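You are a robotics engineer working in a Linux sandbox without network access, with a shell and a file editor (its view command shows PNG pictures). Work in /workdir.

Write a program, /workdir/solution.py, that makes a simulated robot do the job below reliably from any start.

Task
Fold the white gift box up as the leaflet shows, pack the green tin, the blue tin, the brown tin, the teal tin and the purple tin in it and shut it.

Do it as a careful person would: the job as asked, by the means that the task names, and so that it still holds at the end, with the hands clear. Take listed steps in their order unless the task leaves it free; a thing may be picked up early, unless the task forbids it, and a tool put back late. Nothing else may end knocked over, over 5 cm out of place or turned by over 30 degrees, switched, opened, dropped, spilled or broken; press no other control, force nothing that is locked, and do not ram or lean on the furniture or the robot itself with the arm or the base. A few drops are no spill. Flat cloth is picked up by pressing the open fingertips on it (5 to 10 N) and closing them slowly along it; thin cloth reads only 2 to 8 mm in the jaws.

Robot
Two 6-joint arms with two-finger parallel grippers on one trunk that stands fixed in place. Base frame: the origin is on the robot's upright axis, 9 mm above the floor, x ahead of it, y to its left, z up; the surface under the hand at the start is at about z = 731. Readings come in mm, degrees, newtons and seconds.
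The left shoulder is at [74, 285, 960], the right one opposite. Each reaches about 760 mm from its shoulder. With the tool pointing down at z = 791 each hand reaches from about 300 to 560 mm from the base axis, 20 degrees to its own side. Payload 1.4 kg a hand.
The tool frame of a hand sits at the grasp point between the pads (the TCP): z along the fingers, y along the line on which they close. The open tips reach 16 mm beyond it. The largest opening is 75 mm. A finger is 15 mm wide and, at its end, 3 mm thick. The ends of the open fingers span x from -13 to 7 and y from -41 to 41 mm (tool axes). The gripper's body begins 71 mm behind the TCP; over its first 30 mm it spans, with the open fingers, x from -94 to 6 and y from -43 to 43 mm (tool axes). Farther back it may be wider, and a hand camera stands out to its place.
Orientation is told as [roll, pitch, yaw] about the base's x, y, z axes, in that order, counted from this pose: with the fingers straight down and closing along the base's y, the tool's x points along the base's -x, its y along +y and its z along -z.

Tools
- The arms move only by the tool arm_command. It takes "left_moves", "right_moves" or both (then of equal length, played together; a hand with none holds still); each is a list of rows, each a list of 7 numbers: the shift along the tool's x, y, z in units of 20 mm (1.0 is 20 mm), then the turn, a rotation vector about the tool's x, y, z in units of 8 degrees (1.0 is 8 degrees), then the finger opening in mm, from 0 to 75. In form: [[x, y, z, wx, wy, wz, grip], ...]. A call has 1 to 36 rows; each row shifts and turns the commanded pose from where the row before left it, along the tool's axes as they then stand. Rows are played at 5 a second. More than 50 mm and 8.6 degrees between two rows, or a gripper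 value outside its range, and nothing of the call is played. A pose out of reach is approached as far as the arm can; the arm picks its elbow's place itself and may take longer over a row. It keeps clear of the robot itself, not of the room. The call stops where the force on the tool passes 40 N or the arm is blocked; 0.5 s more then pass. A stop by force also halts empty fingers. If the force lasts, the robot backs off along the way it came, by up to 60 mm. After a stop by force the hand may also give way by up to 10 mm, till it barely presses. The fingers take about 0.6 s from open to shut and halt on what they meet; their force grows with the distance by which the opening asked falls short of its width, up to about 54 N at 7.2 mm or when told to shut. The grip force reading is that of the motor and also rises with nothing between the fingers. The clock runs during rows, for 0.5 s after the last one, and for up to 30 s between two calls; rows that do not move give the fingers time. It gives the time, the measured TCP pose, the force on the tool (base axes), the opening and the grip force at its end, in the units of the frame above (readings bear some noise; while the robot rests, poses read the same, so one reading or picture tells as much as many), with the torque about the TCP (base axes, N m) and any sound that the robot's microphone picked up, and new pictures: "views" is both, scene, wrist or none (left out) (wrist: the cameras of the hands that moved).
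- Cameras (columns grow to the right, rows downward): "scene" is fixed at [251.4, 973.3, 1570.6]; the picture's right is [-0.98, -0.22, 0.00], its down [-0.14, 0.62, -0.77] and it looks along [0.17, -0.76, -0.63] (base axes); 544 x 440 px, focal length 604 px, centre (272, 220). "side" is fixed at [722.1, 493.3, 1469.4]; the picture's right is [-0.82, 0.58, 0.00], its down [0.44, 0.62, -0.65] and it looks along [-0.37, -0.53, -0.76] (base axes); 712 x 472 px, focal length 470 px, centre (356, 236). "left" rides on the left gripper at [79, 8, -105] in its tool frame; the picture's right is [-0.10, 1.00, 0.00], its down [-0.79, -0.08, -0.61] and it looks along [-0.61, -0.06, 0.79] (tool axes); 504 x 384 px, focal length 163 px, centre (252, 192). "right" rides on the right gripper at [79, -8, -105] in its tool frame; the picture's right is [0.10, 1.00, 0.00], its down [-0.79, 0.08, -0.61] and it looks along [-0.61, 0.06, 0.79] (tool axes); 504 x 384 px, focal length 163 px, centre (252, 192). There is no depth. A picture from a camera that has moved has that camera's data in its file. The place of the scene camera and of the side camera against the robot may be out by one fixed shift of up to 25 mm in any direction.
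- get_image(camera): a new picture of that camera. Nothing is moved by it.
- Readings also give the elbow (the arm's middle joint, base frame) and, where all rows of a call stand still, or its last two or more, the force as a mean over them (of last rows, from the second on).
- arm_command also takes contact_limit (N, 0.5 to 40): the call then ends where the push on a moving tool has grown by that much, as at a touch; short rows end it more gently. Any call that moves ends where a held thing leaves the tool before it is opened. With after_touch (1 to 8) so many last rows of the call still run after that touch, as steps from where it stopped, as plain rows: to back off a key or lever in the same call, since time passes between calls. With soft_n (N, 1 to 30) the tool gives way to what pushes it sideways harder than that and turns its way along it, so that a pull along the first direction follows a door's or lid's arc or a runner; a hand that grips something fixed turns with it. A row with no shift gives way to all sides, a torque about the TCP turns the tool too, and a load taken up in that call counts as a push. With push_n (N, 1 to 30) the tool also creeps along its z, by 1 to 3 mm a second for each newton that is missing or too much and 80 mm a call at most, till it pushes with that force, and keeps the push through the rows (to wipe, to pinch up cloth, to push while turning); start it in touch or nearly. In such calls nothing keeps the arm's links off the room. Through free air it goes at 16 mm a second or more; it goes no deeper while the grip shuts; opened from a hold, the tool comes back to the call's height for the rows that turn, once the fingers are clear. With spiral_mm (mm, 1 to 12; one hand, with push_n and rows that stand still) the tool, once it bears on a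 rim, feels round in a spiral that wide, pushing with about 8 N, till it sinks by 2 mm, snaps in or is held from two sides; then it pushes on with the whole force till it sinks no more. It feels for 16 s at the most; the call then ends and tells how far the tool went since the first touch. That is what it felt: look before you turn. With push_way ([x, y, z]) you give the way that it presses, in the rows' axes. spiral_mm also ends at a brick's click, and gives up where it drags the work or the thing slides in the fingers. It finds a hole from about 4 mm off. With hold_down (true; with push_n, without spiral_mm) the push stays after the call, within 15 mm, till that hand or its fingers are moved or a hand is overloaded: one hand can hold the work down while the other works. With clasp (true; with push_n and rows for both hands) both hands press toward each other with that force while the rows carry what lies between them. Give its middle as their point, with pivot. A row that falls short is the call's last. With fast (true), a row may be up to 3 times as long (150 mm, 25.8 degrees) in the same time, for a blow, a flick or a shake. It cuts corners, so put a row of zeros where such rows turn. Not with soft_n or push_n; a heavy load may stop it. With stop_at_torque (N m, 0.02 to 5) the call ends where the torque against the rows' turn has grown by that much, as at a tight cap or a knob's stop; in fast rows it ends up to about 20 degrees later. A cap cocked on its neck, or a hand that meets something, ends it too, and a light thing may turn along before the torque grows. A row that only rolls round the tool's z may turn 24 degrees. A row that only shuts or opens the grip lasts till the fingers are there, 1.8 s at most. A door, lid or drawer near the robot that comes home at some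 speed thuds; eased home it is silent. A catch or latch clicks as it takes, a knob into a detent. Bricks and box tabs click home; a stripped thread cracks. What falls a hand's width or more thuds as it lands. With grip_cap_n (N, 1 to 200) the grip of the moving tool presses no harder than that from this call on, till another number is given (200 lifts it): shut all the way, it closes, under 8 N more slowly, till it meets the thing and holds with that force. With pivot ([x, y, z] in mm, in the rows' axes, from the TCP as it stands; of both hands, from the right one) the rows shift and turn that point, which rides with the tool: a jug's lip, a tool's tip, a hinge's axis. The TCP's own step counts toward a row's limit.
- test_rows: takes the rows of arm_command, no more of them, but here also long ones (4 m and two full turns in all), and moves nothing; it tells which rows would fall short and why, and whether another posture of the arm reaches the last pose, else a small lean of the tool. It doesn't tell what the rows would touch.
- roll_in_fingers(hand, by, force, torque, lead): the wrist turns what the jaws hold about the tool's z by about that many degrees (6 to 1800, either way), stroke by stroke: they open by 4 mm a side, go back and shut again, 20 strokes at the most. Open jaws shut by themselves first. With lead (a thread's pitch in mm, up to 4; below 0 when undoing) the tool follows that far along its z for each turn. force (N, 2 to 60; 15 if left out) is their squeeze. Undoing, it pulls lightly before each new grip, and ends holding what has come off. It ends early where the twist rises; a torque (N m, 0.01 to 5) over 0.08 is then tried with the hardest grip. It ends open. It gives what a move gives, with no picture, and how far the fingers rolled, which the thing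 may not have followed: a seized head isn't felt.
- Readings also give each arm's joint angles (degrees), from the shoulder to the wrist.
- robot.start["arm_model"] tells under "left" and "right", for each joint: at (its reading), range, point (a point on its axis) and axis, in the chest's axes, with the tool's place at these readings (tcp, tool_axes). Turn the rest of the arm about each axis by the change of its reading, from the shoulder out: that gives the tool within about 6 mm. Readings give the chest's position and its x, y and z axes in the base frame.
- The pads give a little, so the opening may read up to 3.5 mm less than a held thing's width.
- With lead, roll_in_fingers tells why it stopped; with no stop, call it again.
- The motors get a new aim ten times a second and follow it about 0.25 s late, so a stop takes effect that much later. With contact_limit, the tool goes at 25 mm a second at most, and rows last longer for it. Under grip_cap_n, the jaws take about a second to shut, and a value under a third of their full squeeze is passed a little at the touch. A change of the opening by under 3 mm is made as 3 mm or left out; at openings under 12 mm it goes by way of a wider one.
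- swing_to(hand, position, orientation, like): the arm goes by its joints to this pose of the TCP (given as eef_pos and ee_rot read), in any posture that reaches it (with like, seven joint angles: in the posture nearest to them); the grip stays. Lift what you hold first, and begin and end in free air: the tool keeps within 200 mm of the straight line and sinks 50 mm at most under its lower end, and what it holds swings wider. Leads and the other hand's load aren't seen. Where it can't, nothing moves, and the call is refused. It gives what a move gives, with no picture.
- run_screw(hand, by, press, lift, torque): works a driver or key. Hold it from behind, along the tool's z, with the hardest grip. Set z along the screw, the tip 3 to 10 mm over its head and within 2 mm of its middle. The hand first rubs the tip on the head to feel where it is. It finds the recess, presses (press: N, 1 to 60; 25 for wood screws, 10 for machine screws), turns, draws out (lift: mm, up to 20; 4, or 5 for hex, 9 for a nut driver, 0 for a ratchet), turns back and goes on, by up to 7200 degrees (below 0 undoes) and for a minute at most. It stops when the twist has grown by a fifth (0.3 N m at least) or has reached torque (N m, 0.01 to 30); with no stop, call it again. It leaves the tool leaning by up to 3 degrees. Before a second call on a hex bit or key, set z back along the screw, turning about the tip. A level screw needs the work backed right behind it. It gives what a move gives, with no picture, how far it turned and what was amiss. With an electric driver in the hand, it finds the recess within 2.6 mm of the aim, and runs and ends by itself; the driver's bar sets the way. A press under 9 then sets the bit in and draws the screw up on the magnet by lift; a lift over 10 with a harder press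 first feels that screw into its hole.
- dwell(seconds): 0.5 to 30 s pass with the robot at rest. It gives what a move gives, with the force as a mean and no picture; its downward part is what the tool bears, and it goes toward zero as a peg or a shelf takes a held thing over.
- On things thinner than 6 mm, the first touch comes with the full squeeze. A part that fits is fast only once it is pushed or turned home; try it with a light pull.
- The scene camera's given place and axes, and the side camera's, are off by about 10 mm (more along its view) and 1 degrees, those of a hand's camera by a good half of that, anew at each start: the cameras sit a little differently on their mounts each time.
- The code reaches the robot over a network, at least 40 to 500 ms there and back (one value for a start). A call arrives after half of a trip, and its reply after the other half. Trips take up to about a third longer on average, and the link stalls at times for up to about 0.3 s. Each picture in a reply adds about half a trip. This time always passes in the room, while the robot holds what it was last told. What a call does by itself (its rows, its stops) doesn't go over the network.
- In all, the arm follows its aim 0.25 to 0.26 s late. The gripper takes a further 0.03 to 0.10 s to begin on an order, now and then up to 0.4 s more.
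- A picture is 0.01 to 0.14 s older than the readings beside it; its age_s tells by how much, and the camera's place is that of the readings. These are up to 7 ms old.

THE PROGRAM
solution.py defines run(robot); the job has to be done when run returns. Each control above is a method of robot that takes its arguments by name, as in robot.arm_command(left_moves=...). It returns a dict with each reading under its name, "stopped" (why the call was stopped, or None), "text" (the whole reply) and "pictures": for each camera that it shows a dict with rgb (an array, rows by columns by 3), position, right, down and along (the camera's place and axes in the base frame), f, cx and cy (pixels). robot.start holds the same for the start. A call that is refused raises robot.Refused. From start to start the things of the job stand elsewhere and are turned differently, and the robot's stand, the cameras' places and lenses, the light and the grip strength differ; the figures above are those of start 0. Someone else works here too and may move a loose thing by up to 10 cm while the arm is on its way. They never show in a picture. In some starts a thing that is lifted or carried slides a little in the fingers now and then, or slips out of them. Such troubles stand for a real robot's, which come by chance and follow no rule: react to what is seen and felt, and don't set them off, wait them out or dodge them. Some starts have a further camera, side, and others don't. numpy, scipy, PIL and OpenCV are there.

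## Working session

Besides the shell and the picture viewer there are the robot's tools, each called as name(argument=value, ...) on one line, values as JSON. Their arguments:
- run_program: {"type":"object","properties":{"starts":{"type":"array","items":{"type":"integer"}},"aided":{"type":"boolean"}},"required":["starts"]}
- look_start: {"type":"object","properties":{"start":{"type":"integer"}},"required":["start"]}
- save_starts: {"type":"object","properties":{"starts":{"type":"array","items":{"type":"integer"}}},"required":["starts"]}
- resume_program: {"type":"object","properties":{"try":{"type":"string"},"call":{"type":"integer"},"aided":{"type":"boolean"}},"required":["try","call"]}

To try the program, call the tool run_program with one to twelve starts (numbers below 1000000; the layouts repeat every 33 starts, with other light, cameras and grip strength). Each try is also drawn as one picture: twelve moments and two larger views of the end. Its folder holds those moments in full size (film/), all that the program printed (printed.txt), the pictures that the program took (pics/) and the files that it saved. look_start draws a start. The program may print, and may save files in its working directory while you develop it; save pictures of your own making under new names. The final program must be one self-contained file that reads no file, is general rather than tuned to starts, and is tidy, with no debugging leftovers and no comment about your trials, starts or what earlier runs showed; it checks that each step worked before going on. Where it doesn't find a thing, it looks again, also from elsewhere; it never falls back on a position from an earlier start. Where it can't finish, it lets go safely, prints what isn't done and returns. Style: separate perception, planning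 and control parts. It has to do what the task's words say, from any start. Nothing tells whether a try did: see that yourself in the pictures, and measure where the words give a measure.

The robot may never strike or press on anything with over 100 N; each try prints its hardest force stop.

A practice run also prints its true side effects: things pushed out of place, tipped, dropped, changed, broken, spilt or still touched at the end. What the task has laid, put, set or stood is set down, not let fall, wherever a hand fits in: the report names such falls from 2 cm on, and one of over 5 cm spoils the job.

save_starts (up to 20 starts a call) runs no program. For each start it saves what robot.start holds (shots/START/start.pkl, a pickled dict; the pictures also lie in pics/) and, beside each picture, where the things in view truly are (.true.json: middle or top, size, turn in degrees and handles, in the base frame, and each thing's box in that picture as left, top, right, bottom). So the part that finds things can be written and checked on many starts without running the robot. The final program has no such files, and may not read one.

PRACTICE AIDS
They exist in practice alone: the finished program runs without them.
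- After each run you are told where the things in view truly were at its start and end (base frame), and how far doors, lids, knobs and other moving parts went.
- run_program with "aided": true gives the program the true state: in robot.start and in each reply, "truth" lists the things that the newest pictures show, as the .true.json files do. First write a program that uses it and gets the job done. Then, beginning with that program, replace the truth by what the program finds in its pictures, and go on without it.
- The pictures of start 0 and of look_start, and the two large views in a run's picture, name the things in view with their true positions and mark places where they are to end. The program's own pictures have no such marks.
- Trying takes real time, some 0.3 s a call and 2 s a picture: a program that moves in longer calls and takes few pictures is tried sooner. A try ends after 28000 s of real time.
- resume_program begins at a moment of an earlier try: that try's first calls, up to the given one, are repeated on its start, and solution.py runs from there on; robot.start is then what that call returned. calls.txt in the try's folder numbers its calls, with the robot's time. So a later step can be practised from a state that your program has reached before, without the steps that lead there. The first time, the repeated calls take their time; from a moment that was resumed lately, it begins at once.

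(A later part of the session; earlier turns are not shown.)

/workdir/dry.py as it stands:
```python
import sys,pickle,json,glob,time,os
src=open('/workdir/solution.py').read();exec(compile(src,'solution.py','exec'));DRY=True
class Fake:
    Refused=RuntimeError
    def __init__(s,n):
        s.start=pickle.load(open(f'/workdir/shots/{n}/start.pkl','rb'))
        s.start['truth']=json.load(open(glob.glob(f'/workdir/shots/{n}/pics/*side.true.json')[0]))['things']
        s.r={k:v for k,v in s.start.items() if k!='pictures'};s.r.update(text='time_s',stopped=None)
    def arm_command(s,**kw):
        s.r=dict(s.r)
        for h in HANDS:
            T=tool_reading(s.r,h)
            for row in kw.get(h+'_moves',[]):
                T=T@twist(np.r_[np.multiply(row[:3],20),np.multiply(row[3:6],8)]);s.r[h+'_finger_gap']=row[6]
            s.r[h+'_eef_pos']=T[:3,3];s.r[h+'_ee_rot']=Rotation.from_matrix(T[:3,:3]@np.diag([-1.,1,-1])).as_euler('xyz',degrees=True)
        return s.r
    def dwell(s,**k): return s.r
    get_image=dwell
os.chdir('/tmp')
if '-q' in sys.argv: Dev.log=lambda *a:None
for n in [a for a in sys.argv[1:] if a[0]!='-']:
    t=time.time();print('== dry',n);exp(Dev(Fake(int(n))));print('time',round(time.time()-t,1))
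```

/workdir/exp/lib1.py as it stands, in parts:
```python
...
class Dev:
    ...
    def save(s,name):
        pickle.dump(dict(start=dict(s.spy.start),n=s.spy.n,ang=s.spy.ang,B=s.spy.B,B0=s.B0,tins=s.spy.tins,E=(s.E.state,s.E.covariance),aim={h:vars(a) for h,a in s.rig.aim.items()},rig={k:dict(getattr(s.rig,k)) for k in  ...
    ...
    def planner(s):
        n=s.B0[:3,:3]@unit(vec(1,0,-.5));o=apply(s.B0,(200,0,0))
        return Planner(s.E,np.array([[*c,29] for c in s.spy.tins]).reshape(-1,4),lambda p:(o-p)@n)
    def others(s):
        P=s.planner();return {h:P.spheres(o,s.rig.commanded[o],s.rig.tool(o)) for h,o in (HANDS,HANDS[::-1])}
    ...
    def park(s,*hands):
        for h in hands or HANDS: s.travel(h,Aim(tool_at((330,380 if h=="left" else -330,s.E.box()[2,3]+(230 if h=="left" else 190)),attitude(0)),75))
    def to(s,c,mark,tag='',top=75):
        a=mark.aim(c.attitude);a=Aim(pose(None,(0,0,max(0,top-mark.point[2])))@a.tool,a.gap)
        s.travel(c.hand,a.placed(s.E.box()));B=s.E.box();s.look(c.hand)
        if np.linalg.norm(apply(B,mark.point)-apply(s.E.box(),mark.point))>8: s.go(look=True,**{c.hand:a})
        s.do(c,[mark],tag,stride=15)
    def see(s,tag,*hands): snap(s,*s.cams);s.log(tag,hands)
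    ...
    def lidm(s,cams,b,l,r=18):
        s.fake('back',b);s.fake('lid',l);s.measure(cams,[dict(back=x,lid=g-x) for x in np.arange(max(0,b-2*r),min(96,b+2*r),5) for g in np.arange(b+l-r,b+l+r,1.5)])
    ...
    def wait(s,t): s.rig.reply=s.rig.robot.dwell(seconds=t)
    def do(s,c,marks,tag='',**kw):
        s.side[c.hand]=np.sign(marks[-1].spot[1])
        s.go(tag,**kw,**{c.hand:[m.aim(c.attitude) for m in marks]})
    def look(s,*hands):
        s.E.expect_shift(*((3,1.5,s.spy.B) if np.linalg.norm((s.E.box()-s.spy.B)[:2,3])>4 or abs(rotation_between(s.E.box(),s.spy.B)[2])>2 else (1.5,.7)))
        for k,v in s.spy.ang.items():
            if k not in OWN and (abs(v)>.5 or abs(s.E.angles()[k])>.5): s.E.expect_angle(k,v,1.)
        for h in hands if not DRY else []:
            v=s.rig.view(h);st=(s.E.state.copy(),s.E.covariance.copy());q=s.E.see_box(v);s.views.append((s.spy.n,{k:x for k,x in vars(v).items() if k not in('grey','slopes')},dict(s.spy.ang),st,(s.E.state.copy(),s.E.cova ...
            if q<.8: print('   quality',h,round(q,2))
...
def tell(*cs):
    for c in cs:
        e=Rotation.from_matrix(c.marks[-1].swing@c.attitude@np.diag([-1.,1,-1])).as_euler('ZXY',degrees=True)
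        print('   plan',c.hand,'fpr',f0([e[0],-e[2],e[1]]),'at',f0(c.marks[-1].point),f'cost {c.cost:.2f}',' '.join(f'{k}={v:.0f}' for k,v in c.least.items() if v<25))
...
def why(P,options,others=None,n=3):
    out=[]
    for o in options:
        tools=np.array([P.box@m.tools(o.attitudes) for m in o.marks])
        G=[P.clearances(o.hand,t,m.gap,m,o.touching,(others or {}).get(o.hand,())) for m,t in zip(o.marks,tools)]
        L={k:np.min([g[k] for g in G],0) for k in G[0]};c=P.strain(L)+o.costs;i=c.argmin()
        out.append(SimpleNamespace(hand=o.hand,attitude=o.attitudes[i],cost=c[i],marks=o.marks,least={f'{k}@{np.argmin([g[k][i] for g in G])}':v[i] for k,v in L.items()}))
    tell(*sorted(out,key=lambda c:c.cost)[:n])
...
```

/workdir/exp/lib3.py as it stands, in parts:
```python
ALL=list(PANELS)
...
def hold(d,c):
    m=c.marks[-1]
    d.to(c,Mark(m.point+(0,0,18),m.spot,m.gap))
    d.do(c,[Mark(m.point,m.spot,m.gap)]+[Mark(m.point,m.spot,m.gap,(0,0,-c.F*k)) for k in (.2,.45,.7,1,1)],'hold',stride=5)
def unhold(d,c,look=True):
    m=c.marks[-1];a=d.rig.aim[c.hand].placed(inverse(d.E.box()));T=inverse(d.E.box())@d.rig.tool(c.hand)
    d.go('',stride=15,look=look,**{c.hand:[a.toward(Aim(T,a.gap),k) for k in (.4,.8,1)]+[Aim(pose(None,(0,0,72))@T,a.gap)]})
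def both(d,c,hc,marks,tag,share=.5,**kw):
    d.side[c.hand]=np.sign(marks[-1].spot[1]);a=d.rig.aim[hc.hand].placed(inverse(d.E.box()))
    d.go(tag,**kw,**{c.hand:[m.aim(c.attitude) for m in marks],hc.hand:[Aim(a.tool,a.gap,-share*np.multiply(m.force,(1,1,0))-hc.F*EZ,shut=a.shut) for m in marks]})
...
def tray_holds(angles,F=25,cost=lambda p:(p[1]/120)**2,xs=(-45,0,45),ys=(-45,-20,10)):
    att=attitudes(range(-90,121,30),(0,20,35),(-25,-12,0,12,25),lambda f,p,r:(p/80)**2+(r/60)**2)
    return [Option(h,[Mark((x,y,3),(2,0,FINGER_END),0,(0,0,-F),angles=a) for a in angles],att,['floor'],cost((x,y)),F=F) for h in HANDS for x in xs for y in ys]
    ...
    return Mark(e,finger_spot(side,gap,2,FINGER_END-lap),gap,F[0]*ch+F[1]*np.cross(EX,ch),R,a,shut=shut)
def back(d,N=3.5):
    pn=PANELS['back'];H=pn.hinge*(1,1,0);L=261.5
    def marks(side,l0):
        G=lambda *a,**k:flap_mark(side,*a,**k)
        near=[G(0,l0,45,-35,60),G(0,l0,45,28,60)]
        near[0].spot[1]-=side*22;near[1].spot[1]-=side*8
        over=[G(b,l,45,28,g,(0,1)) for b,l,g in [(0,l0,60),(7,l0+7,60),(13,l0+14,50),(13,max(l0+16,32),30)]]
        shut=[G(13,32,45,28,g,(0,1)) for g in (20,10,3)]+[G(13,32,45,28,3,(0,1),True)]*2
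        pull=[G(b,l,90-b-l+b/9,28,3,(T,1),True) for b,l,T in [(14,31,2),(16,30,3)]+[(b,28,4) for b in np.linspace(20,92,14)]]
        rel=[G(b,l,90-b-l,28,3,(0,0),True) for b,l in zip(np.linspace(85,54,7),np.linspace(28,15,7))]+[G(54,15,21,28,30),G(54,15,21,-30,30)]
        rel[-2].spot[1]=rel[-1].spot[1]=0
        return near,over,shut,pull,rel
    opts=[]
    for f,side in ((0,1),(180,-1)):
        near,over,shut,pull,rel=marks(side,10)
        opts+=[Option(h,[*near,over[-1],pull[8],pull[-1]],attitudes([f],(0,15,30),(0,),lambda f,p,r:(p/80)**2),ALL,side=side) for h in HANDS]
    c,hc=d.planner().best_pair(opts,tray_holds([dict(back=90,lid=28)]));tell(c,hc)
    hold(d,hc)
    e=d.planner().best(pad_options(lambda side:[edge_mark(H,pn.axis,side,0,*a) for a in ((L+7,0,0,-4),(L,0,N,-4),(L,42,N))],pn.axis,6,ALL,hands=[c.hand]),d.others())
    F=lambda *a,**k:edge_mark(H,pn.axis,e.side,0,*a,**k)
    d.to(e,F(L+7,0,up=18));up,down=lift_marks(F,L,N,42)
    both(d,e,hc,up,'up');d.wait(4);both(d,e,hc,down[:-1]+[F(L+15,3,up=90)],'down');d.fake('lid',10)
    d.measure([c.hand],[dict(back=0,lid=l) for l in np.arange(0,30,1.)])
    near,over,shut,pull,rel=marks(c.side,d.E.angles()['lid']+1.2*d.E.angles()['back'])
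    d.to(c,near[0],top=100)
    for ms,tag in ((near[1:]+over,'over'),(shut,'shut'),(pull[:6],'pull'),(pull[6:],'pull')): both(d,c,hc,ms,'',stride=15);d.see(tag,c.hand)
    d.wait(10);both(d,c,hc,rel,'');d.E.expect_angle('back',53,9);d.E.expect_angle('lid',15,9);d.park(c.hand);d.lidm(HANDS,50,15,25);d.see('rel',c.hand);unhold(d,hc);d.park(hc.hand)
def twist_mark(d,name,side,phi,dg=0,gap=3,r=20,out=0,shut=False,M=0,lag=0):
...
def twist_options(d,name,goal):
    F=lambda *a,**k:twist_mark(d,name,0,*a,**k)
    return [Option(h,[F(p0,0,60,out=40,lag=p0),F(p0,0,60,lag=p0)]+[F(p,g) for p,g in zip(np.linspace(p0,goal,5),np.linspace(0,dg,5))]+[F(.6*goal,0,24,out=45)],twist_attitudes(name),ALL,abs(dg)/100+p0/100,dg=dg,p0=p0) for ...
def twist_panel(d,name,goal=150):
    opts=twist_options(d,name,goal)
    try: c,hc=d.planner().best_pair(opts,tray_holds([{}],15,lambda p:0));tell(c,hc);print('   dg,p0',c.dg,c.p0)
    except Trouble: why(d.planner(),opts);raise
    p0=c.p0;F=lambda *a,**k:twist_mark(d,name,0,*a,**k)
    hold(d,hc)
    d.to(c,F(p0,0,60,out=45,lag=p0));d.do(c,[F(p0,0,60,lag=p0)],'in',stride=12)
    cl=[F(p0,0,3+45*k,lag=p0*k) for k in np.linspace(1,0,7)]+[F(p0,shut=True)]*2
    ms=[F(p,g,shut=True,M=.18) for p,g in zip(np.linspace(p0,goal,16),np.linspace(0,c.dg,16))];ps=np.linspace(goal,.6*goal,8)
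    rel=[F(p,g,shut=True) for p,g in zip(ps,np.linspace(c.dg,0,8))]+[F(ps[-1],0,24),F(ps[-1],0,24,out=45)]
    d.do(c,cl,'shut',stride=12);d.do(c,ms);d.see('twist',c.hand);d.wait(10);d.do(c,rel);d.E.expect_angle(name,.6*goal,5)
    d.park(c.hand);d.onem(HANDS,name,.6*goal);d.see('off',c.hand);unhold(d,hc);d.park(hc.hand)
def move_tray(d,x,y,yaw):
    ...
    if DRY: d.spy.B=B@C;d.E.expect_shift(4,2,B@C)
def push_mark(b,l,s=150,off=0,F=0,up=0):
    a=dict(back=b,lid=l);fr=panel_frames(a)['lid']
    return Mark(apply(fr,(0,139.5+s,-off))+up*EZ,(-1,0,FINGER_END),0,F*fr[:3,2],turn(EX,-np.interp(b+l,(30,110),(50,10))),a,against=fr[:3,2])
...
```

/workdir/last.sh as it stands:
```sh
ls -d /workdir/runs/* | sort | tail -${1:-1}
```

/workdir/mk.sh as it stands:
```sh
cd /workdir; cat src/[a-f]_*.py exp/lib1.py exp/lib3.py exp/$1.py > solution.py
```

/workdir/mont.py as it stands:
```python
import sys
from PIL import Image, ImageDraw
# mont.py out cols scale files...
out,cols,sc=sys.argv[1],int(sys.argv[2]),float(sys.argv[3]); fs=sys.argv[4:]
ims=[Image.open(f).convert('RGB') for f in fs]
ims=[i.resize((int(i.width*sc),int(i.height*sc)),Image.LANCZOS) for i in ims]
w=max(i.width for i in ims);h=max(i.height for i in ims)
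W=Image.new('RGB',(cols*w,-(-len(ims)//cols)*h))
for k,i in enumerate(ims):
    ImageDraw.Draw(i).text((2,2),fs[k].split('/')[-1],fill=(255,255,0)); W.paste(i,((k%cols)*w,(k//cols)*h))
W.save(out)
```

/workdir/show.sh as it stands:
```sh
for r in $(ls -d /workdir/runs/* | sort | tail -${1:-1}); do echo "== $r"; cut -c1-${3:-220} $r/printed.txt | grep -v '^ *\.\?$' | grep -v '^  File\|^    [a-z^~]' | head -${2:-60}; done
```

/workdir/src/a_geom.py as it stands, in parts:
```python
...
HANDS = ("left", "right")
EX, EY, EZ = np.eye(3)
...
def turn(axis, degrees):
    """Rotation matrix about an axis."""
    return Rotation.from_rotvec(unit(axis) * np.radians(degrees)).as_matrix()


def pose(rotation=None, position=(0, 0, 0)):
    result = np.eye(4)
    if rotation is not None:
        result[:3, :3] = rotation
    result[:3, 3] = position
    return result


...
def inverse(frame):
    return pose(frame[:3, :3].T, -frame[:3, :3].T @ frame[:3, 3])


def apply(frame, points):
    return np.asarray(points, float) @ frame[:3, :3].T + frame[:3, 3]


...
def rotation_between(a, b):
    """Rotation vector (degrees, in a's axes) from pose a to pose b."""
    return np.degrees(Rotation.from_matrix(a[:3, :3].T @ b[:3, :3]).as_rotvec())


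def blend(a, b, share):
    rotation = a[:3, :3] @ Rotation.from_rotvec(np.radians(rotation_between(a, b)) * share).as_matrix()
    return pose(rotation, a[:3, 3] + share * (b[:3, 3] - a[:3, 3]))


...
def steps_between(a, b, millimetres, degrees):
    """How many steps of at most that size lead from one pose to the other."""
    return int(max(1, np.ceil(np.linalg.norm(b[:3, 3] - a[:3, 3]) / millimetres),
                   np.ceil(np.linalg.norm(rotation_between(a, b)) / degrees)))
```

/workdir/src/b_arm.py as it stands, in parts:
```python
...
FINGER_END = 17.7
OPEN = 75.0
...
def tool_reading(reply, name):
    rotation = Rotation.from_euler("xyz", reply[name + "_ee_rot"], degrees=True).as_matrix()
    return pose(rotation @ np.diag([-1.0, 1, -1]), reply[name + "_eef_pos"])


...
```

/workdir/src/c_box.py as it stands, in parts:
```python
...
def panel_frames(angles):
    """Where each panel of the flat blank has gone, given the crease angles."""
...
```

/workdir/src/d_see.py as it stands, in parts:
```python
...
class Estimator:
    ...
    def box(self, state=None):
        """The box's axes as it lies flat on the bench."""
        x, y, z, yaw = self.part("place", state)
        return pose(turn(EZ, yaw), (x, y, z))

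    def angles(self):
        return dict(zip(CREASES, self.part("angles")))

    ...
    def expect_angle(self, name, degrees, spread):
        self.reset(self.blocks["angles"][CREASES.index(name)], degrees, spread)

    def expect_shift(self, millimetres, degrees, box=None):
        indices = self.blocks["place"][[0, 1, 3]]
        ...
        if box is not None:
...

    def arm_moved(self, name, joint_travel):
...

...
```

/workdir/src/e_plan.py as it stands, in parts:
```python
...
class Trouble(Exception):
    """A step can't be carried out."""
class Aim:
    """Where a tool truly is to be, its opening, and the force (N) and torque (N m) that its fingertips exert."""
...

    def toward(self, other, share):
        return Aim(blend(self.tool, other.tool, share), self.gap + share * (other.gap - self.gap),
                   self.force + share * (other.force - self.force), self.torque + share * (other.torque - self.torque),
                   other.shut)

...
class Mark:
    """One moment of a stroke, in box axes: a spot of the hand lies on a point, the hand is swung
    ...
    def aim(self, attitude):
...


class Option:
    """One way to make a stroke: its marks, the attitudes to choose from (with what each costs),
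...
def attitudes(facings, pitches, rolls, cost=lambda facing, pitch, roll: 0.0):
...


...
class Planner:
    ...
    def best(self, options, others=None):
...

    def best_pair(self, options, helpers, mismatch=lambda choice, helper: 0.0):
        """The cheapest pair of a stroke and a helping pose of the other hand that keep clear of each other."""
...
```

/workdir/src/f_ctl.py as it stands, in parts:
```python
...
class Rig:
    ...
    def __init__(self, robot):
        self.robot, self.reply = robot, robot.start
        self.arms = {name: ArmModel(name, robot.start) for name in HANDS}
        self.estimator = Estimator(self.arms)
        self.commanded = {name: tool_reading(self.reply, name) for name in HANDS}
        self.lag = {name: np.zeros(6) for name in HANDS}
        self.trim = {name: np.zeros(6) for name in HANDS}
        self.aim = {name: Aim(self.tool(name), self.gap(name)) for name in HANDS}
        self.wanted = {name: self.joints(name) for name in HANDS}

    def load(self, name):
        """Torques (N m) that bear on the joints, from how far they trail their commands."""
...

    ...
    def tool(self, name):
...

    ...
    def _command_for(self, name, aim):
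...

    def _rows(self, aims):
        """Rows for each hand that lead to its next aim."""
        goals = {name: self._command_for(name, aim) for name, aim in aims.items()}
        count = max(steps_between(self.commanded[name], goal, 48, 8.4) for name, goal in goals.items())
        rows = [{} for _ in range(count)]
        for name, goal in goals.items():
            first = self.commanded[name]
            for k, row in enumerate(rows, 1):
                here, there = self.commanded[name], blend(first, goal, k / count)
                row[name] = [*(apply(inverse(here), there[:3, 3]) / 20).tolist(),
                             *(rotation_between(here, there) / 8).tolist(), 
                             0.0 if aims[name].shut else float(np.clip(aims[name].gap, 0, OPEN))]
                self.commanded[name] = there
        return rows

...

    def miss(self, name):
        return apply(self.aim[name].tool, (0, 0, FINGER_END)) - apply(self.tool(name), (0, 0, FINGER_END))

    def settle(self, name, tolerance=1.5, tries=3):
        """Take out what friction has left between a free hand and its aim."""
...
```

View /workdir/v/m.png

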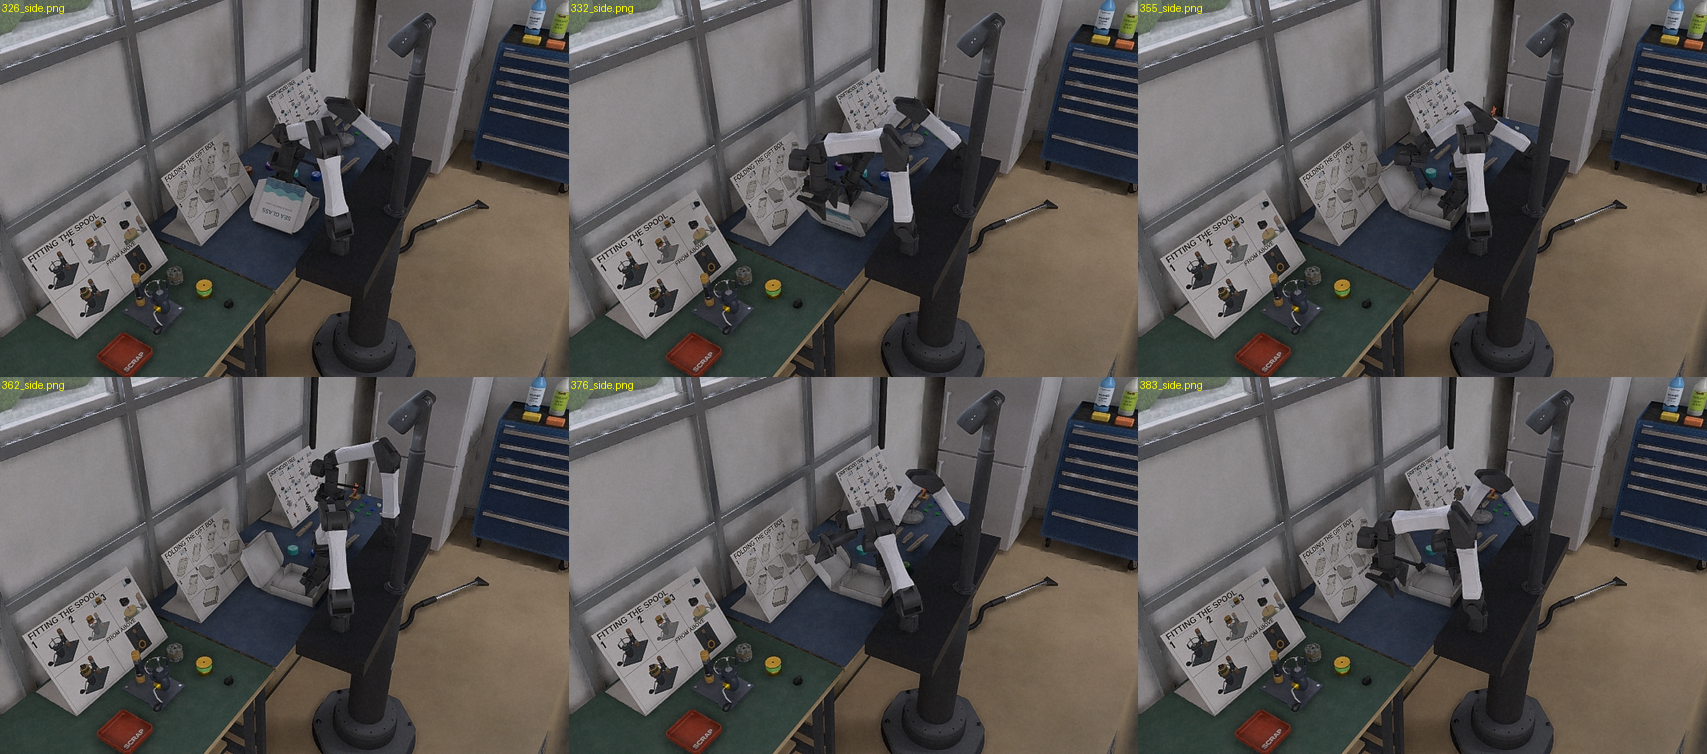

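```bash
cd /workdir && sed -i "s/for p0 in (0,20,40) for dg in ((-60,-45,-30) if name=='flap' else (-15,0,25))/for p0 in (0,20,40,55) for dg in ((-20,-10) if name=='flap' else (-12,0,25))/" exp/lib3.py; cat > exp/t.py <<'E'
RESUME=('048_start5','back')
def exp(d):
    d.E.expect_angle('back',42.5,1);d.E.expect_angle('lid',20,1)
    for x,y,yaw in ((380,50,0),(380,50,-30),(360,20,-60),(340,0,-90),(390,0,-90)):
      d.E.expect_shift(1,1,pose(turn(EZ,yaw),(x,y,0)))
      for n in ('flap',):
        for g in (120,135,150):
            print(x,yaw,n,g,end='');opts=twist_options(d,n,g)
            try: c,hc=d.planner().best_pair(opts,tray_holds([{}],15,lambda p:0));print(' dg,p0',c.dg,c.p0,round(c.total,1),end='');tell(c)
            except Trouble: print(' NO',end='');why(d.planner(),opts,n=1)
E
./mk.sh t && python3 dry.py -q 5
```

```text
== dry 5
380 0 flap 120 dg,p0 -20 0 0.9   plan left fpr [-0 30 45] at [0 202 204] cost 0.72 reach=11 box=24
380 0 flap 135 dg,p0 -20 0 1.8   plan left fpr [-0 40 54] at [0 200 203] cost 1.68 reach=1 box=18
380 0 flap 150 NO   plan right fpr [-0 40 62] at [0 199 200] cost 3.06 reach@1=1 box@6=1
380 -30 flap 120 dg,p0 -10 0 0.7   plan left fpr [-0 30 45] at [0 202 204] cost 0.56 reach=14 box=24
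380 -30 flap 135 dg,p0 -20 20 0.9   plan left fpr [-0 20 54] at [0 200 203] cost 0.78 reach=9
380 -30 flap 150 NO   plan left fpr [-0 30 62] at [0 199 200] cost 34.80 reach@6=-33 box@6=3
360 -60 flap 120 dg,p0 -10 40 1.0   plan left fpr [-0 20 45] at [0 202 204] cost 0.74 reach=16
360 -60 flap 135 dg,p0 -20 40 1.2   plan left fpr [-0 20 54] at [0 200 203] cost 0.91 reach=12 other arm=24
360 -60 flap 150 NO   plan left fpr [-0 10 63] at [0 199 200] cost 15.73 reach@6=-14 box@6=8
340 -90 flap 120 dg,p0 -20 55 1.5   plan left fpr [-0 30 45] at [0 202 204] cost 1.13 box=24
340 -90 flap 135 dg,p0 -20 55 1.6   plan right fpr [180 30 -53] at [0 200 203] cost 1.24 reach=13 box=24 other arm=19
340 -90 flap 150 NO   plan right fpr [180 10 -62] at [0 199 200] cost 4.52 reach@6=-3 box@6=9
390 -90 flap 120 dg,p0 -10 55 1.4   plan right fpr [-0 -20 45] at [0 202 204] cost 1.28 reach=6 box=12
390 -90 flap 135 dg,p0 -10 55 1.5   plan right fpr [-0 -20 54] at [0 200 203] cost 1.33 reach=5 box=12
390 -90 flap 150 dg,p0 -20 55 8.3   plan left fpr [-0 30 62] at [0 199 200] cost 7.68 reach=3 box=1 screen=-4 other arm=23
time 10.2
```

```bash
cd /workdir && python3 - <<'E'
s=open('exp/lib3.py').read()
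a=s.index("        rel=[G(b,l,90-b-l,28");b=s.index("    opts=[]\n    for f,side in ((0,1),(180,-1)):\n        near")
s=s[:a]+'''        rel=[bent_mark(b,l,p,M) for b,l,p,M in [*np.linspace((85,28,0,0),(45,22,0,0),6),*np.linspace((45,22,10,.02),(27,19,130,.1),14)]]
        off=[bent_mark(*a) for a in np.linspace((27,19,130,.1),(38,20,75,0),8)]+[bent_mark(38,20,75,0,24),bent_mark(38,20,75,0,24,45)]
        return near,over,shut,pull,rel,off
'''+s[b:]
s=s.replace("near,over,shut,pull,rel=","near,over,shut,pull,rel,off=").replace("pull[8],pull[-1]],attitudes([f],(0,15,30)","pull[8],pull[-1],rel[10],rel[15],rel[-1],off[-1]],attitudes([f],(0,15,25,32,40)")
s=s.replace("tray_holds([dict(back=90,lid=28)])","tray_holds([dict(back=90,lid=33)],28,lambda p:((p[1]-40)/80)**2,ys=(-40,-20,0,20,40))")
s=s.replace("both(d,c,hc,rel,'');d.E.expect_angle('back',53,9);d.E.expect_angle('lid',15,9);d.park(c.hand);d.lidm(HANDS,50,15,25)","both(d,c,hc,rel,'');d.see('flap',c.hand);d.wait(10);both(d,c,hc,off,'');d.E.expect_angle('back',38,9);d.E.expect_angle('lid',20,9);d.E.expect_angle('flap',76,4);d.park(c.hand);d.lidm(HANDS,38,20,25)")
s=s.replace("def back(d,",'''def bent_mark(b,l,p,M,gap=3,out=0):
    a=dict(back=b,lid=l,flap=p)
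    return Mark(apply(panel_frames(a)['flap'],(0,358,1.5)),(2,0,FINGER_END-28+out),gap,swing=turn(EX,b+l+p-90),angles=a,shut=gap==3,torque=M*EX)
def back(d,''')
s+='''def pack(d,tins):
    for t,p in zip(tins,((-58,-52),(-30,8),(0,-52),(32,8),(58,-52))):
        q=apply(inverse(d.E.box()),t);d.spy.tins=[x for x in d.spy.tins if x is not t]
        M=lambda p,z,gap=OPEN:Mark((*p[:2],z),(-2,0,7),gap)
        ms=[M(q,18),M(q,18,45),M(q,100,45),M(p,100,45),M(p,21,45),M(p,21,58),M(p,90,58)]
        c=d.planner().best([Option('right',ms,attitudes(range(-30,121,15),(0,15,30,45),(0,),lambda f,p,r:(p/80)**2),ALL)],d.others());tell(c)
        d.to(c,ms[0],top=90);d.do(c,[ms[1]]*2+ms[2:4]);d.rig.settle(c.hand);d.do(c,ms[4:5]*2,'put',stride=12);d.do(c,ms[5:6]*2+ms[6:]);d.look(c.hand)
    d.park('right')
'''
open('exp/lib3.py','w').write(s)
E
cat > exp/e23.py <<'E'
RESUME=('045_start5','front')
def exp(d):
    back(d)
    move_tray(d,340,20,-90);d.lidm(HANDS,38,20);d.save('turned')
    for n,g in (('wing+',125),('wing-',125)): twist_panel(d,n,g);d.E.expect_angle(n,74,2)
    d.save('wings')
    pack(d,sorted(d.spy.tins)[:4]);d.save('packed')
E
./mk.sh e23 && python3 dry.py -q 5
```

```text
== dry 5
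   plan left fpr [0 40 43] at [0 203 209] cost 0.65 reach=6 box=17 other arm=3
   plan right fpr [90 35 -12] at [-45 -40 3] cost 1.65 box=4 trunk=25
   plan right fpr [90 -0 0] at [-92 -40 18] cost 0.08 reach=24
CKPT turned 237
   plan right fpr [103 59 8] at [92 187 149] cost 0.32 reach=16 box=15
   plan left fpr [-0 -0 25] at [-45 -20 3] cost 0.27 box=11
   dg,p0 0 20
   plan left fpr [77 69 -8] at [-92 187 149] cost 0.47 reach=12 box=25
   plan right fpr [30 -0 0] at [45 -45 3] cost 0.29 reach=14 box=7
   dg,p0 -12 20
CKPT wings 264
   plan right fpr [45 -0 0] at [-58 -52 90] cost 0.44 reach=18 box=15 trunk=10
   plan right fpr [45 -0 0] at [-30 8 90] cost 0.03 reach=24
   plan right fpr [90 -0 0] at [0 -52 90] cost 0.46 reach=17 trunk=18 screen=14Traceback (most recent call last):
  File "/workdir/dry.py", line 22, in <module>
    t=time.time();print('== dry',n);exp(Dev(Fake(int(n))));print('time',round(time.time()-t,1))
                                    ~~~^^^^^^^^^^^^^^^^^^^
  File "solution.py", line 1380, in exp
  File "solution.py", line 1371, in pack
  File "solution.py", line 861, in best
Trouble: no hand can get there
```

```bash
cd /workdir && sed -i 's/lambda p:(o-p)@n)/lambda p:np.hypot(np.maximum((o-p)@n,0),np.maximum(-130-(p-o)@s.B0[:3,1],0)))/' exp/lib1.py && ./mk.sh e23 && python3 dry.py -q 5 | tail -3
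```

```text
   plan right fpr [60 30 0] at [32 8 90] cost 0.20 box=20
CKPT packed 295
time 5.2
```

resume_program(try="045_start5", call=209, aided=true)

```text
start 5: the program ran to its end; ended at 863 s after 122 calls; force stops 0; side effects: none; picture: runs/051_start5/film.png
truly, at the start (base frame, mm): white gift box middle [378.0, 47.0, 739.0], turned -2.0 degrees; tin middle [264.0, -175.0, 750.0], turned 125.0 degrees; white gift box inside top [378.0, 49.0, 740.0], turned -2.0 degrees; tin middle [385.0, -234.0, 750.0], turned 14.0 degrees; tin middle [685.0, -129.0, 750.0], turned 140.0 degrees; tin middle [490.0, -208.0, 750.0], turned -169.0 degrees; tin middle [610.0, -216.0, 750.0], turned -102.0 degrees; white gift box left side middle [265.0, 51.0, 739.0], turned to 0.0 degrees (shut 90.0, open 0.0); white gift box left front ear middle [262.0, -69.0, 739.0], turned to 0.0 degrees (shut 90.0, open 0.0); white gift box left back ear middle [269.0, 169.0, 739.0], turned to 0.0 degrees (shut 90.0, open 0.0); white gift box front wall middle [375.0, -71.0, 739.0], turned to -0.0 degrees (shut 90.0, open 0.0); white gift box inner wall middle [373.0, -120.0, 739.0], turned to 0.0 degrees (shut 90.0, open 0.0); white gift box wall top middle [374.0, -96.0, 739.0], turned to 0.0 degrees (shut 90.0, open 0.0); white gift box back wall middle [382.0, 166.0, 739.0], turned to -0.0 degrees (shut 90.0, open 0.0); white gift box right side middle [491.0, 44.0, 739.0], turned to 0.0 degrees (shut 90.0, open 0.0); driftwood stick middle [289.0, -392.0, 746.0], turned -97.0 degrees
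truly, at the end (base frame, mm): white gift box middle [342.0, 42.0, 739.0], turned -85.0 degrees; tin middle [288.0, 88.0, 753.0], turned 125.0 degrees; white gift box inside top [344.0, 42.0, 740.0], turned -85.0 degrees; tin middle [351.0, 76.0, 753.0], turned 14.0 degrees; tin middle [288.0, 40.0, 765.0], turned -171.0 degrees; tin middle [353.0, 12.0, 753.0], turned -103.0 degrees; driftwood stick middle [289.0, -392.0, 746.0], turned -97.0 degrees; driftwood stick middle [347.0, -411.0, 746.0], turned -96.0 degrees; driftwood stick middle [409.0, -390.0, 746.0], turned -92.0 degrees; driftwood stick middle [467.0, -428.0, 746.0], turned -100.0 degrees; driftwood stick middle [528.0, -412.0, 746.0], turned -93.0 degrees; stone tree base middle [401.0, -595.0, 867.0], turned -94.0 degrees; white gift box right side middle [350.0, -50.0, 760.0], turned to 88.7 degrees (shut 90.0, open 0.0); white gift box left side middle [335.0, 134.0, 760.0], turned to 88.6 degrees (shut 90.0, open 0.0); drag knob middle [327.0, 603.0, 747.0], turned -94.0 degrees; new spool middle [426.0, 596.0, 757.0], turned 176.0 degrees
truly, parts that move: white gift box left side turns from 90 (shut) to 0 (open) degrees: 0 at the start, 0 to 89.7 on the way, 88.6 at the end; white gift box left front ear turns from 90 (shut) to 0 (open) degrees: 0 at the start, 0 to 89.5 on the way, 89.5 at the end; white gift box left back ear turns from 90 (shut) to 0 (open) degrees: 0 at the start, 0 to 89.5 on the way, 78.1 at the end; white gift box front wall turns from 90 (shut) to 0 (open) degrees: -0 at the start, -0 to 89.3 on the way, 89.3 at the end; white gift box inner wall turns from 90 (shut) to 0 (open) degrees: 0 at the start, 0 to 94.8 on the way, 94.8 at the end; white gift box wall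 top turns from 90 (shut) to 0 (open) degrees: 0 at the start, 0 to 92.5 on the way, 84.2 at the end; white gift box back wall turns from 90 (shut) to 0 (open) degrees: -0 at the start, -0.1 to 22.7 on the way, 20.2 at the end; white gift box right side turns from 90 (shut) to 0 (open) degrees: 0 at the start, 0 to 89.7 on the way, 88.7 at the end
                                                                                                                                                                                                                                                                                                                                                                                                                                                                                                                                                                                                                                                                                                                                                                                                                                                                                                                                                                                                                                                                                                                                                                                                                                                                                                                                                                                                                                                                                                                                                                                                                                                                                                                                                                                                                                                                                                                                                                                                                                                                                                                                  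                                                                                                                                                                                                                                                                                                                                                                                                                                                                .
```

```bash
cd /workdir && ./show.sh 1 | grep -v 'quality\|plan '; python3 mont.py v/m.png 3 0.8 $(ls $(./last.sh)/pics/*side.png | tail -6 | head -2) $(ls $(./last.sh)/pics/*right.png | tail -4)
```

```text
== /workdir/runs/051_start5
213 hold | r aim[-45 -38 4] at[-48 -38 3] F[-0 -0 29] g0.0/44 [380 53 739 -2 0] 
217 up | l aim[4 291 176] at[5 283 174] F[2 2 -6] g70.3/1 [380 53 739 -2 0] lid=35 flap=2
219 down | l aim[4 373 106] at[2 370 107] F[1 0 -5] g70.0/0 [380 53 739 -2 0] lid=10
   meas back=0>0.5 lid=9>9.2 sc 53 q 0.93 t 0.1
225 over | l aim[20 280 150] at[20 279 152] F[1 0 -1] g30.4/0 [380 53 739 -2 0] lid=33
227 shut | l aim[20 279 151] at[20 278 152] F[3 -1 -3] g2.0/56 [380 53 739 -2 0] lid=35 flap=-1
229 pull | l aim[20 216 207] at[17 217 198] F[6 -3 -12] g2.0/56 [380 53 739 -2 0] back ear-=78 inner=91 rim=88 lid=45 flap=-4
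231 pull | l aim[20 -7 215] at[18 -7 210] F[1 3 -2] g2.0/56 [379 54 739 -1 0] back ear-=89 inner=95 rim=84 lid=36 flap=-13
235 flap | l aim[20 247 154] at[15 247 155] F[4 -1 22] g2.0/56 [379 54 739 -1 0] back ear-=80 lid=24 flap=130
   meas back=10>14.7 lid=30>26.2 sc 56 q 0.51 t 1.1
241 rel | l aim[-64 327 228] at[-63 324 229] F[0 1 -2] g74.9/0 [379 54 739 -1 0] back=23 lid=18 flap=77
251 moved | r aim[-89 -41 95] at[-91 -41 97] F[-0 -0 -1] g39.9/0 [338 21 739 -90 0] 
   meas back=12>16.4 lid=30>23.7 sc 69 q 0.81 t 0.7
CKPT turned 254
   dg,p0 0 40
258 hold | l aim[-43 -45 3] at[-46 -46 5] F[0 -1 20] g0.0/43 [338 21 739 -90 0] 
262 in | r aim[104 239 99] at[106 238 101] F[2 -2 2] g59.7/0 [338 21 739 -90 0] 
   !! 263 ['stopped in row 7 (right hand): the held thing left the tool; the commanded pose is now the']
263 shut | r aim[103 232 105] at[103 232 105] F[0 0 0] g3.6/8 [339 23 739 -89 0] wing+=36
265 twist | r aim[79 231 109] at[79 229 110] F[-1 1 -1] g5.0/8 [340 24 739 -89 0] wing+=117
   meas wing+=75>73.2 sc 18 q 0.88 t 0.1
271 off | r aim[354 -16 188] at[355 -14 190] F[0 0 -0] g74.9/0 [340 25 739 -89 0] back=21 wing+=69
   dg,p0 0 40
278 hold | r aim[47 -44 3] at[46 -46 5] F[0 0 16] g0.0/39 [340 25 739 -89 0] 
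282 in | l aim[-104 240 99] at[-88 246 170] F[2 1 -2] g59.7/0 [340 25 739 -89 0] 
283 shut | l aim[-100 233 107] at[-84 239 175] F[2 1 -3] g0.0/44 [340 25 739 -89 0] 
285 twist | l aim[-79 231 109] at[-66 235 180] F[3 -6 9] g0.0/43 [340 25 739 -89 0] 
   meas wing-=15>12.2 sc 9 q 0.92 t 0.1
291 off | l aim[-357 -8 228] at[-343 -11 269] F[2 0 17] g74.6/0 [340 25 739 -89 0] 
CKPT wings 294
302 put | r aim[-57 -54 10] at[-57 -54 20] F[0 0 5] g49.2/28 [344 30 755 -87 10] 
310 put | r aim[-30 9 10] at[-30 8 12] F[0 -0 2] g48.8/28 [342 42 739 -85 0] lid=16
319 put | r aim[1 -54 10] at[-0 -56 38] F[1 -0 12] g49.2/27 [342 42 739 -85 0] 
328 put | r aim[34 11 11] at[34 9 14] F[-0 -1 2] g48.5/22 [342 42 739 -85 0] 
CKPT packed 331
```

View /workdir/v/m.png

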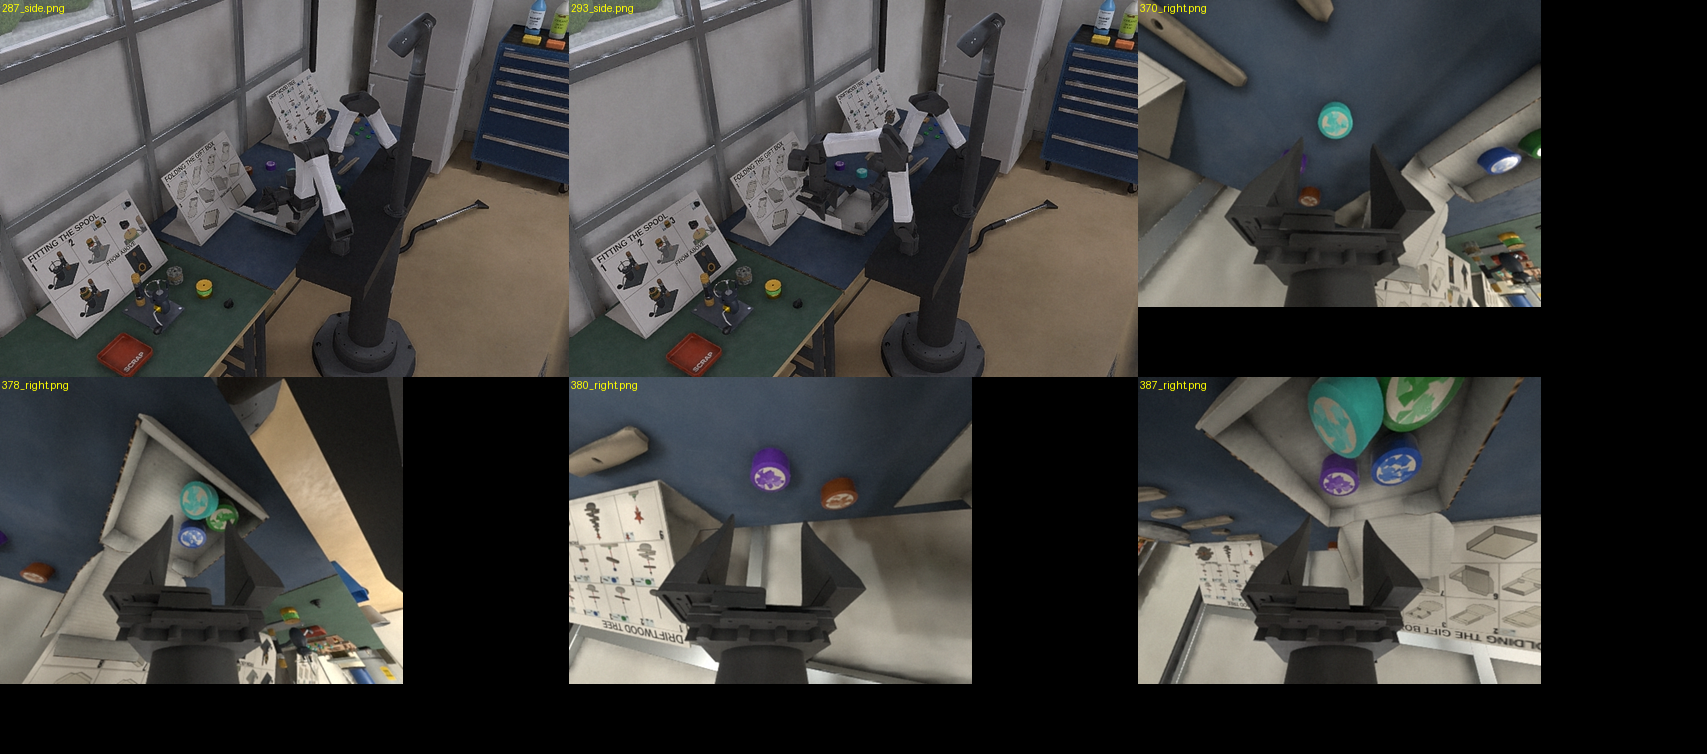

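```bash
cd /workdir && python3 - <<'E'
import pickle
st,calls=pickle.load(open('/workdir/runs/051_start5/calls.pkl','rb'))
for i in (262,263,264):
    k,kw,r=calls[i-210];print(i,list(kw),r['stopped'],r['left_eef_pos'],r['left_contact_force'],[round(x[6],1) for x in kw.get('right_moves',[])][:12]);
print(calls[263-210][2]['text'][:300])
E
```

```text
262 ['right_moves'] None [286.5, 67.5, 752.9] [-2.7, -0.6, 22.7] [60.0, 60.0, 60.0, 60.0]
263 ['right_moves'] stopped in row 7 (right hand): the held thing left the tool; the commanded pose is now the measured one [288.6, 69.2, 755.4] [-0.1, 1.1, 0.5] [48.0, 40.5, 33.0, 25.5, 18.0, 10.5, 3.0, 0.0, 0.0]
264 ['right_moves'] None [288.4, 68.8, 755.3] [-1.4, 0.4, 1.3] [0.0, 0.0, 0.0, 0.0, 0.0, 0.0, 0.0, 0.0, 0.0, 0.0, 0.0, 0.0]
time_s: 713.4
left_eef_pos: [288.6, 69.2, 755.4]
left_ee_rot: [11.2, 2.7, -91.5]
left_contact_force: [-0.1, 1.1, 0.5]
left_wrist_torque: [-0.04, -0.04, 0.06]
left_finger_gap: 0.0
left_grip_force: 43.2
left_joint angles: [55.3, 34.3, 0.0, 117.7, 23.5, 100.5, -36.9]
left_elbow: [156.0, 160.9, 1178.1]
```

```bash
cd /workdir && python3 - <<'E'
s=open('src/f_ctl.py').read()
a=s.index("    def _rows(self, aims):");b=s.index("    def miss(self")
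s=s[:a]+'''    def _send(self, orders, options):
        """Play orders, each a commanded pose and an opening for each moving hand. Gives those that a stop left over."""
        moves, before = {}, {name: self.joints(name) for name in orders[0]}
        for order in orders:
            for name, (there, gap) in order.items():
                here, self.commanded[name] = self.commanded[name], there
                row = [*apply(inverse(here), there[:3, 3]) / 20, *rotation_between(here, there) / 8, gap]
                moves.setdefault(name + "_moves", []).append([float(value) for value in row])
        self.reply = self.robot.arm_command(**moves, **options)
        self.clicks += self.reply["text"].count("click")
        for name, joints in before.items():
            self.estimator.arm_moved(name, np.abs(self.joints(name) - joints).max())
        if not self.reply["stopped"] and "out of reach" not in self.reply["text"]:
            return []
        idle = {name: (self.commanded[name], self.aim[name].opening()) for name in HANDS}
        self.commanded = {name: tool_reading(self.reply, name) for name in HANDS}
        row = re.search(r"row (\\d+)", self.reply["stopped"] or "")
        return [{**idle, **order} for order in orders[min(int(row[1]) if row else 36, len(orders)) - 1:]]

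    @staticmethod
    def _eased(poses, order, millimetres):
        """Orders that lead from these poses to an order in small enough steps."""
        count = max(steps_between(poses[name], goal, millimetres, 8.4) for name, (goal, _) in order.items())
        return [{name: (blend(poses[name], goal, k / count), gap) for name, (goal, gap) in order.items()}
                for k in range(1, count + 1)]

    def play(self, paths, stride=30.0, sweep=7.5, holding=False, **options):
        """Lead each hand through its aims, at most `stride` mm and `sweep` degrees a row. Card that
        slides between the fingers is reported as a lost load, which only counts when `holding`."""
        orders, poses = [], dict(self.commanded)
        for leg in range(max(map(len, paths.values()))):
            ends = {name: path[min(leg, len(path) - 1)] for name, path in paths.items()}
            count = max(max(steps_between(self.aim[name].tool, end.tool, stride, sweep),
                            int(np.ceil(abs(end.gap - self.aim[name].gap) / max(stride, 4)))) for name, end in ends.items())
            for k in range(1, count + 1):
                aims = {name: self.aim[name].toward(end, k / count) for name, end in ends.items()}
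                order = {name: (self._command_for(name, aim), aim.opening()) for name, aim in aims.items()}
                orders += self._eased(poses, order, 48)
                poses.update({name: goal for name, (goal, _) in order.items()})
            self.aim.update(ends)
        stops = 0
        while orders:
            rest, orders = self._send(orders[:36], options), orders[36:]
            if rest:
                stops += 1
                if holding or stops > 6 or "held thing" not in (self.reply["stopped"] or ""):
                    self.aim = {name: Aim(self.tool(name), aim.gap, shut=aim.shut) for name, aim in self.aim.items()}
                    raise Trouble(self.reply["stopped"] or "a pose was out of reach")
                orders = self._eased(self.commanded, rest[0], 20) + [{**rest[0], **order} for order in rest[1:] + orders]

'''+s[b:]
s=s.replace("        self.robot, self.reply = robot, robot.start\n","        self.robot, self.reply, self.clicks = robot, robot.start, 0\n")
open('src/f_ctl.py','w').write(s)
s=open('src/e_plan.py').read()
s=s.replace("    def toward(self, other, share):","    def opening(self):\n        return 0.0 if self.shut else np.clip(self.gap, 0, OPEN)\n\n    def toward(self, other, share):")
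open('src/e_plan.py','w').write(s)
s=open('src/a_geom.py').read()
open('src/a_geom.py','w').write("import re\n"+s)
s=open('exp/lib3.py').read()
s=s.replace("for k in np.linspace(1,0,7)]+[F(p0,shut=True)]*2","for k in np.linspace(1,.2,6)]+[F(p0,shut=True)]*2")
a=s.index('def push_mark');b=s.index('def pack(')
s=s[:a]+'''def back_mark(b,F=0,out=0,up=0,down=0,l=25):
    fr=panel_frames(dict(back=b))['back'];p=apply(fr,(0,96.5+np.interp(b,(20,60),(36,30)),0))+out*EY+up*EZ
    return Mark(p,(0,0,FINGER_END),0,F*turn(EX,max(b,50))@EZ-down*EZ,turn(EX,-np.interp(b,(30,90),(40,15))),dict(back=b,lid=max(l,85-b)),against=fr[:3,2])
def raise_back(d):
    A=d.E.angles();b0,l0=A['back'],A['lid'];e=apply(panel_frames(A)['lid'],(0,322.7,0))
    ms=[back_mark(b0,out=e[1]-130-.84*e[2]+45,up=u) for u in (0,)]+[back_mark(b0,1),back_mark(b0,2.5)]+[back_mark(b,np.interp(b,(b0,90),(4,9))) for b in np.linspace(b0,90,9)]
    c,hc=d.planner().best_pair([Option(h,ms[:2]+ms[-1:],attitudes((0,180),(0,15,30),(0,),lambda f,p,r:(p/80)**2),ALL) for h in HANDS],tray_holds([dict(back=90,lid=30)],25));tell(c,hc)
    hold(d,hc);m=ms[0];d.to(c,Mark(m.point+(0,40,45),m.spot,0,swing=m.swing),top=0);both(d,c,hc,ms,'',stride=15);d.see('raised',c.hand);d.wait(10)
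    both(d,c,hc,[back_mark(b,F) for b,F in np.linspace((90,7),(35,0),7)]+[back_mark(30,out=70,up=45)],'')
    d.E.expect_angle('back',45,9);d.E.expect_angle('lid',25,9);d.park(c.hand);d.lidm(HANDS,45,25,25);d.see('rel',c.hand);unhold(d,hc);d.park(hc.hand)
'''+s[b:]
s=s.replace("(0,15,30,45),(0,),lambda f,p,r:(p/80)**2),ALL)],d.others());tell(c)\n        d.to(c,ms[0],top=90)","(0,15,30,45),(0,),lambda f,p,r:(p/80)**2),['floor'])],d.others());tell(c)\n        d.to(c,ms[0],top=90)").replace("((-58,-52),(-30,8),(0,-52),(32,8),(58,-52))","((-45,-50),(-45,15),(45,-50),(45,15))").replace("d.look(c.hand)\n    d.park('right')","d.look(c.hand);d.spy.tins.append(list(apply(d.E.box(),(*p,16))))\n    d.park('right')")
open('exp/lib3.py','w').write(s)
E
cat > exp/e23.py <<'E'
RESUME=('049_start5','flap')
def exp(d):
    d.E.expect_angle('back',12,1);d.E.expect_angle('lid',18,1);d.E.expect_angle('flap',82,1)
    raise_back(d);d.save('raised')
    move_tray(d,340,20,-90);d.lidm(HANDS,45,25);d.save('turned')
    for n,g in (('wing+',125),('wing-',125)): twist_panel(d,n,g);d.E.expect_angle(n,74,2)
    d.save('wings')
    pack(d,sorted(d.spy.tins)[:4]);d.save('packed')
E
./mk.sh e23 && python3 dry.py -q 5
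```

```text
== dry 5
   plan left fpr [-0 -0 -15] at [0 98 32] cost 0.20 box=7 bench=21
   plan right fpr [-30 -0 12] at [45 -45 3] cost 0.54 box=4
CKPT raised 273
   plan right fpr [90 -0 0] at [-92 -40 18] cost 0.09 reach=24
CKPT turned 278
   plan right fpr [104 71 5] at [92 158 162] cost 0.43 reach=16 box=13
   plan left fpr [-0 -0 25] at [-45 -20 3] cost 0.29 box=10
   dg,p0 -12 20
   plan left fpr [76 71 -5] at [-92 158 162] cost 0.55 reach=10 box=13
   plan right fpr [30 -0 12] at [45 -20 3] cost 0.62 reach=15 box=3
   dg,p0 -12 20
CKPT wings 305
   plan right fpr [45 -0 0] at [-45 -50 90] cost 0.59 reach=19 box=7 trunk=10
   plan right fpr [60 -0 0] at [-45 15 90] cost 0.21 reach=18 box=9 things=17
   plan right fpr [120 -0 0] at [45 -50 90] cost 0.22 reach=17 box=9 things=22
   plan right fpr [60 30 0] at [45 15 90] cost 0.40 box=10 things=11
CKPT packed 332
time 4.4
```

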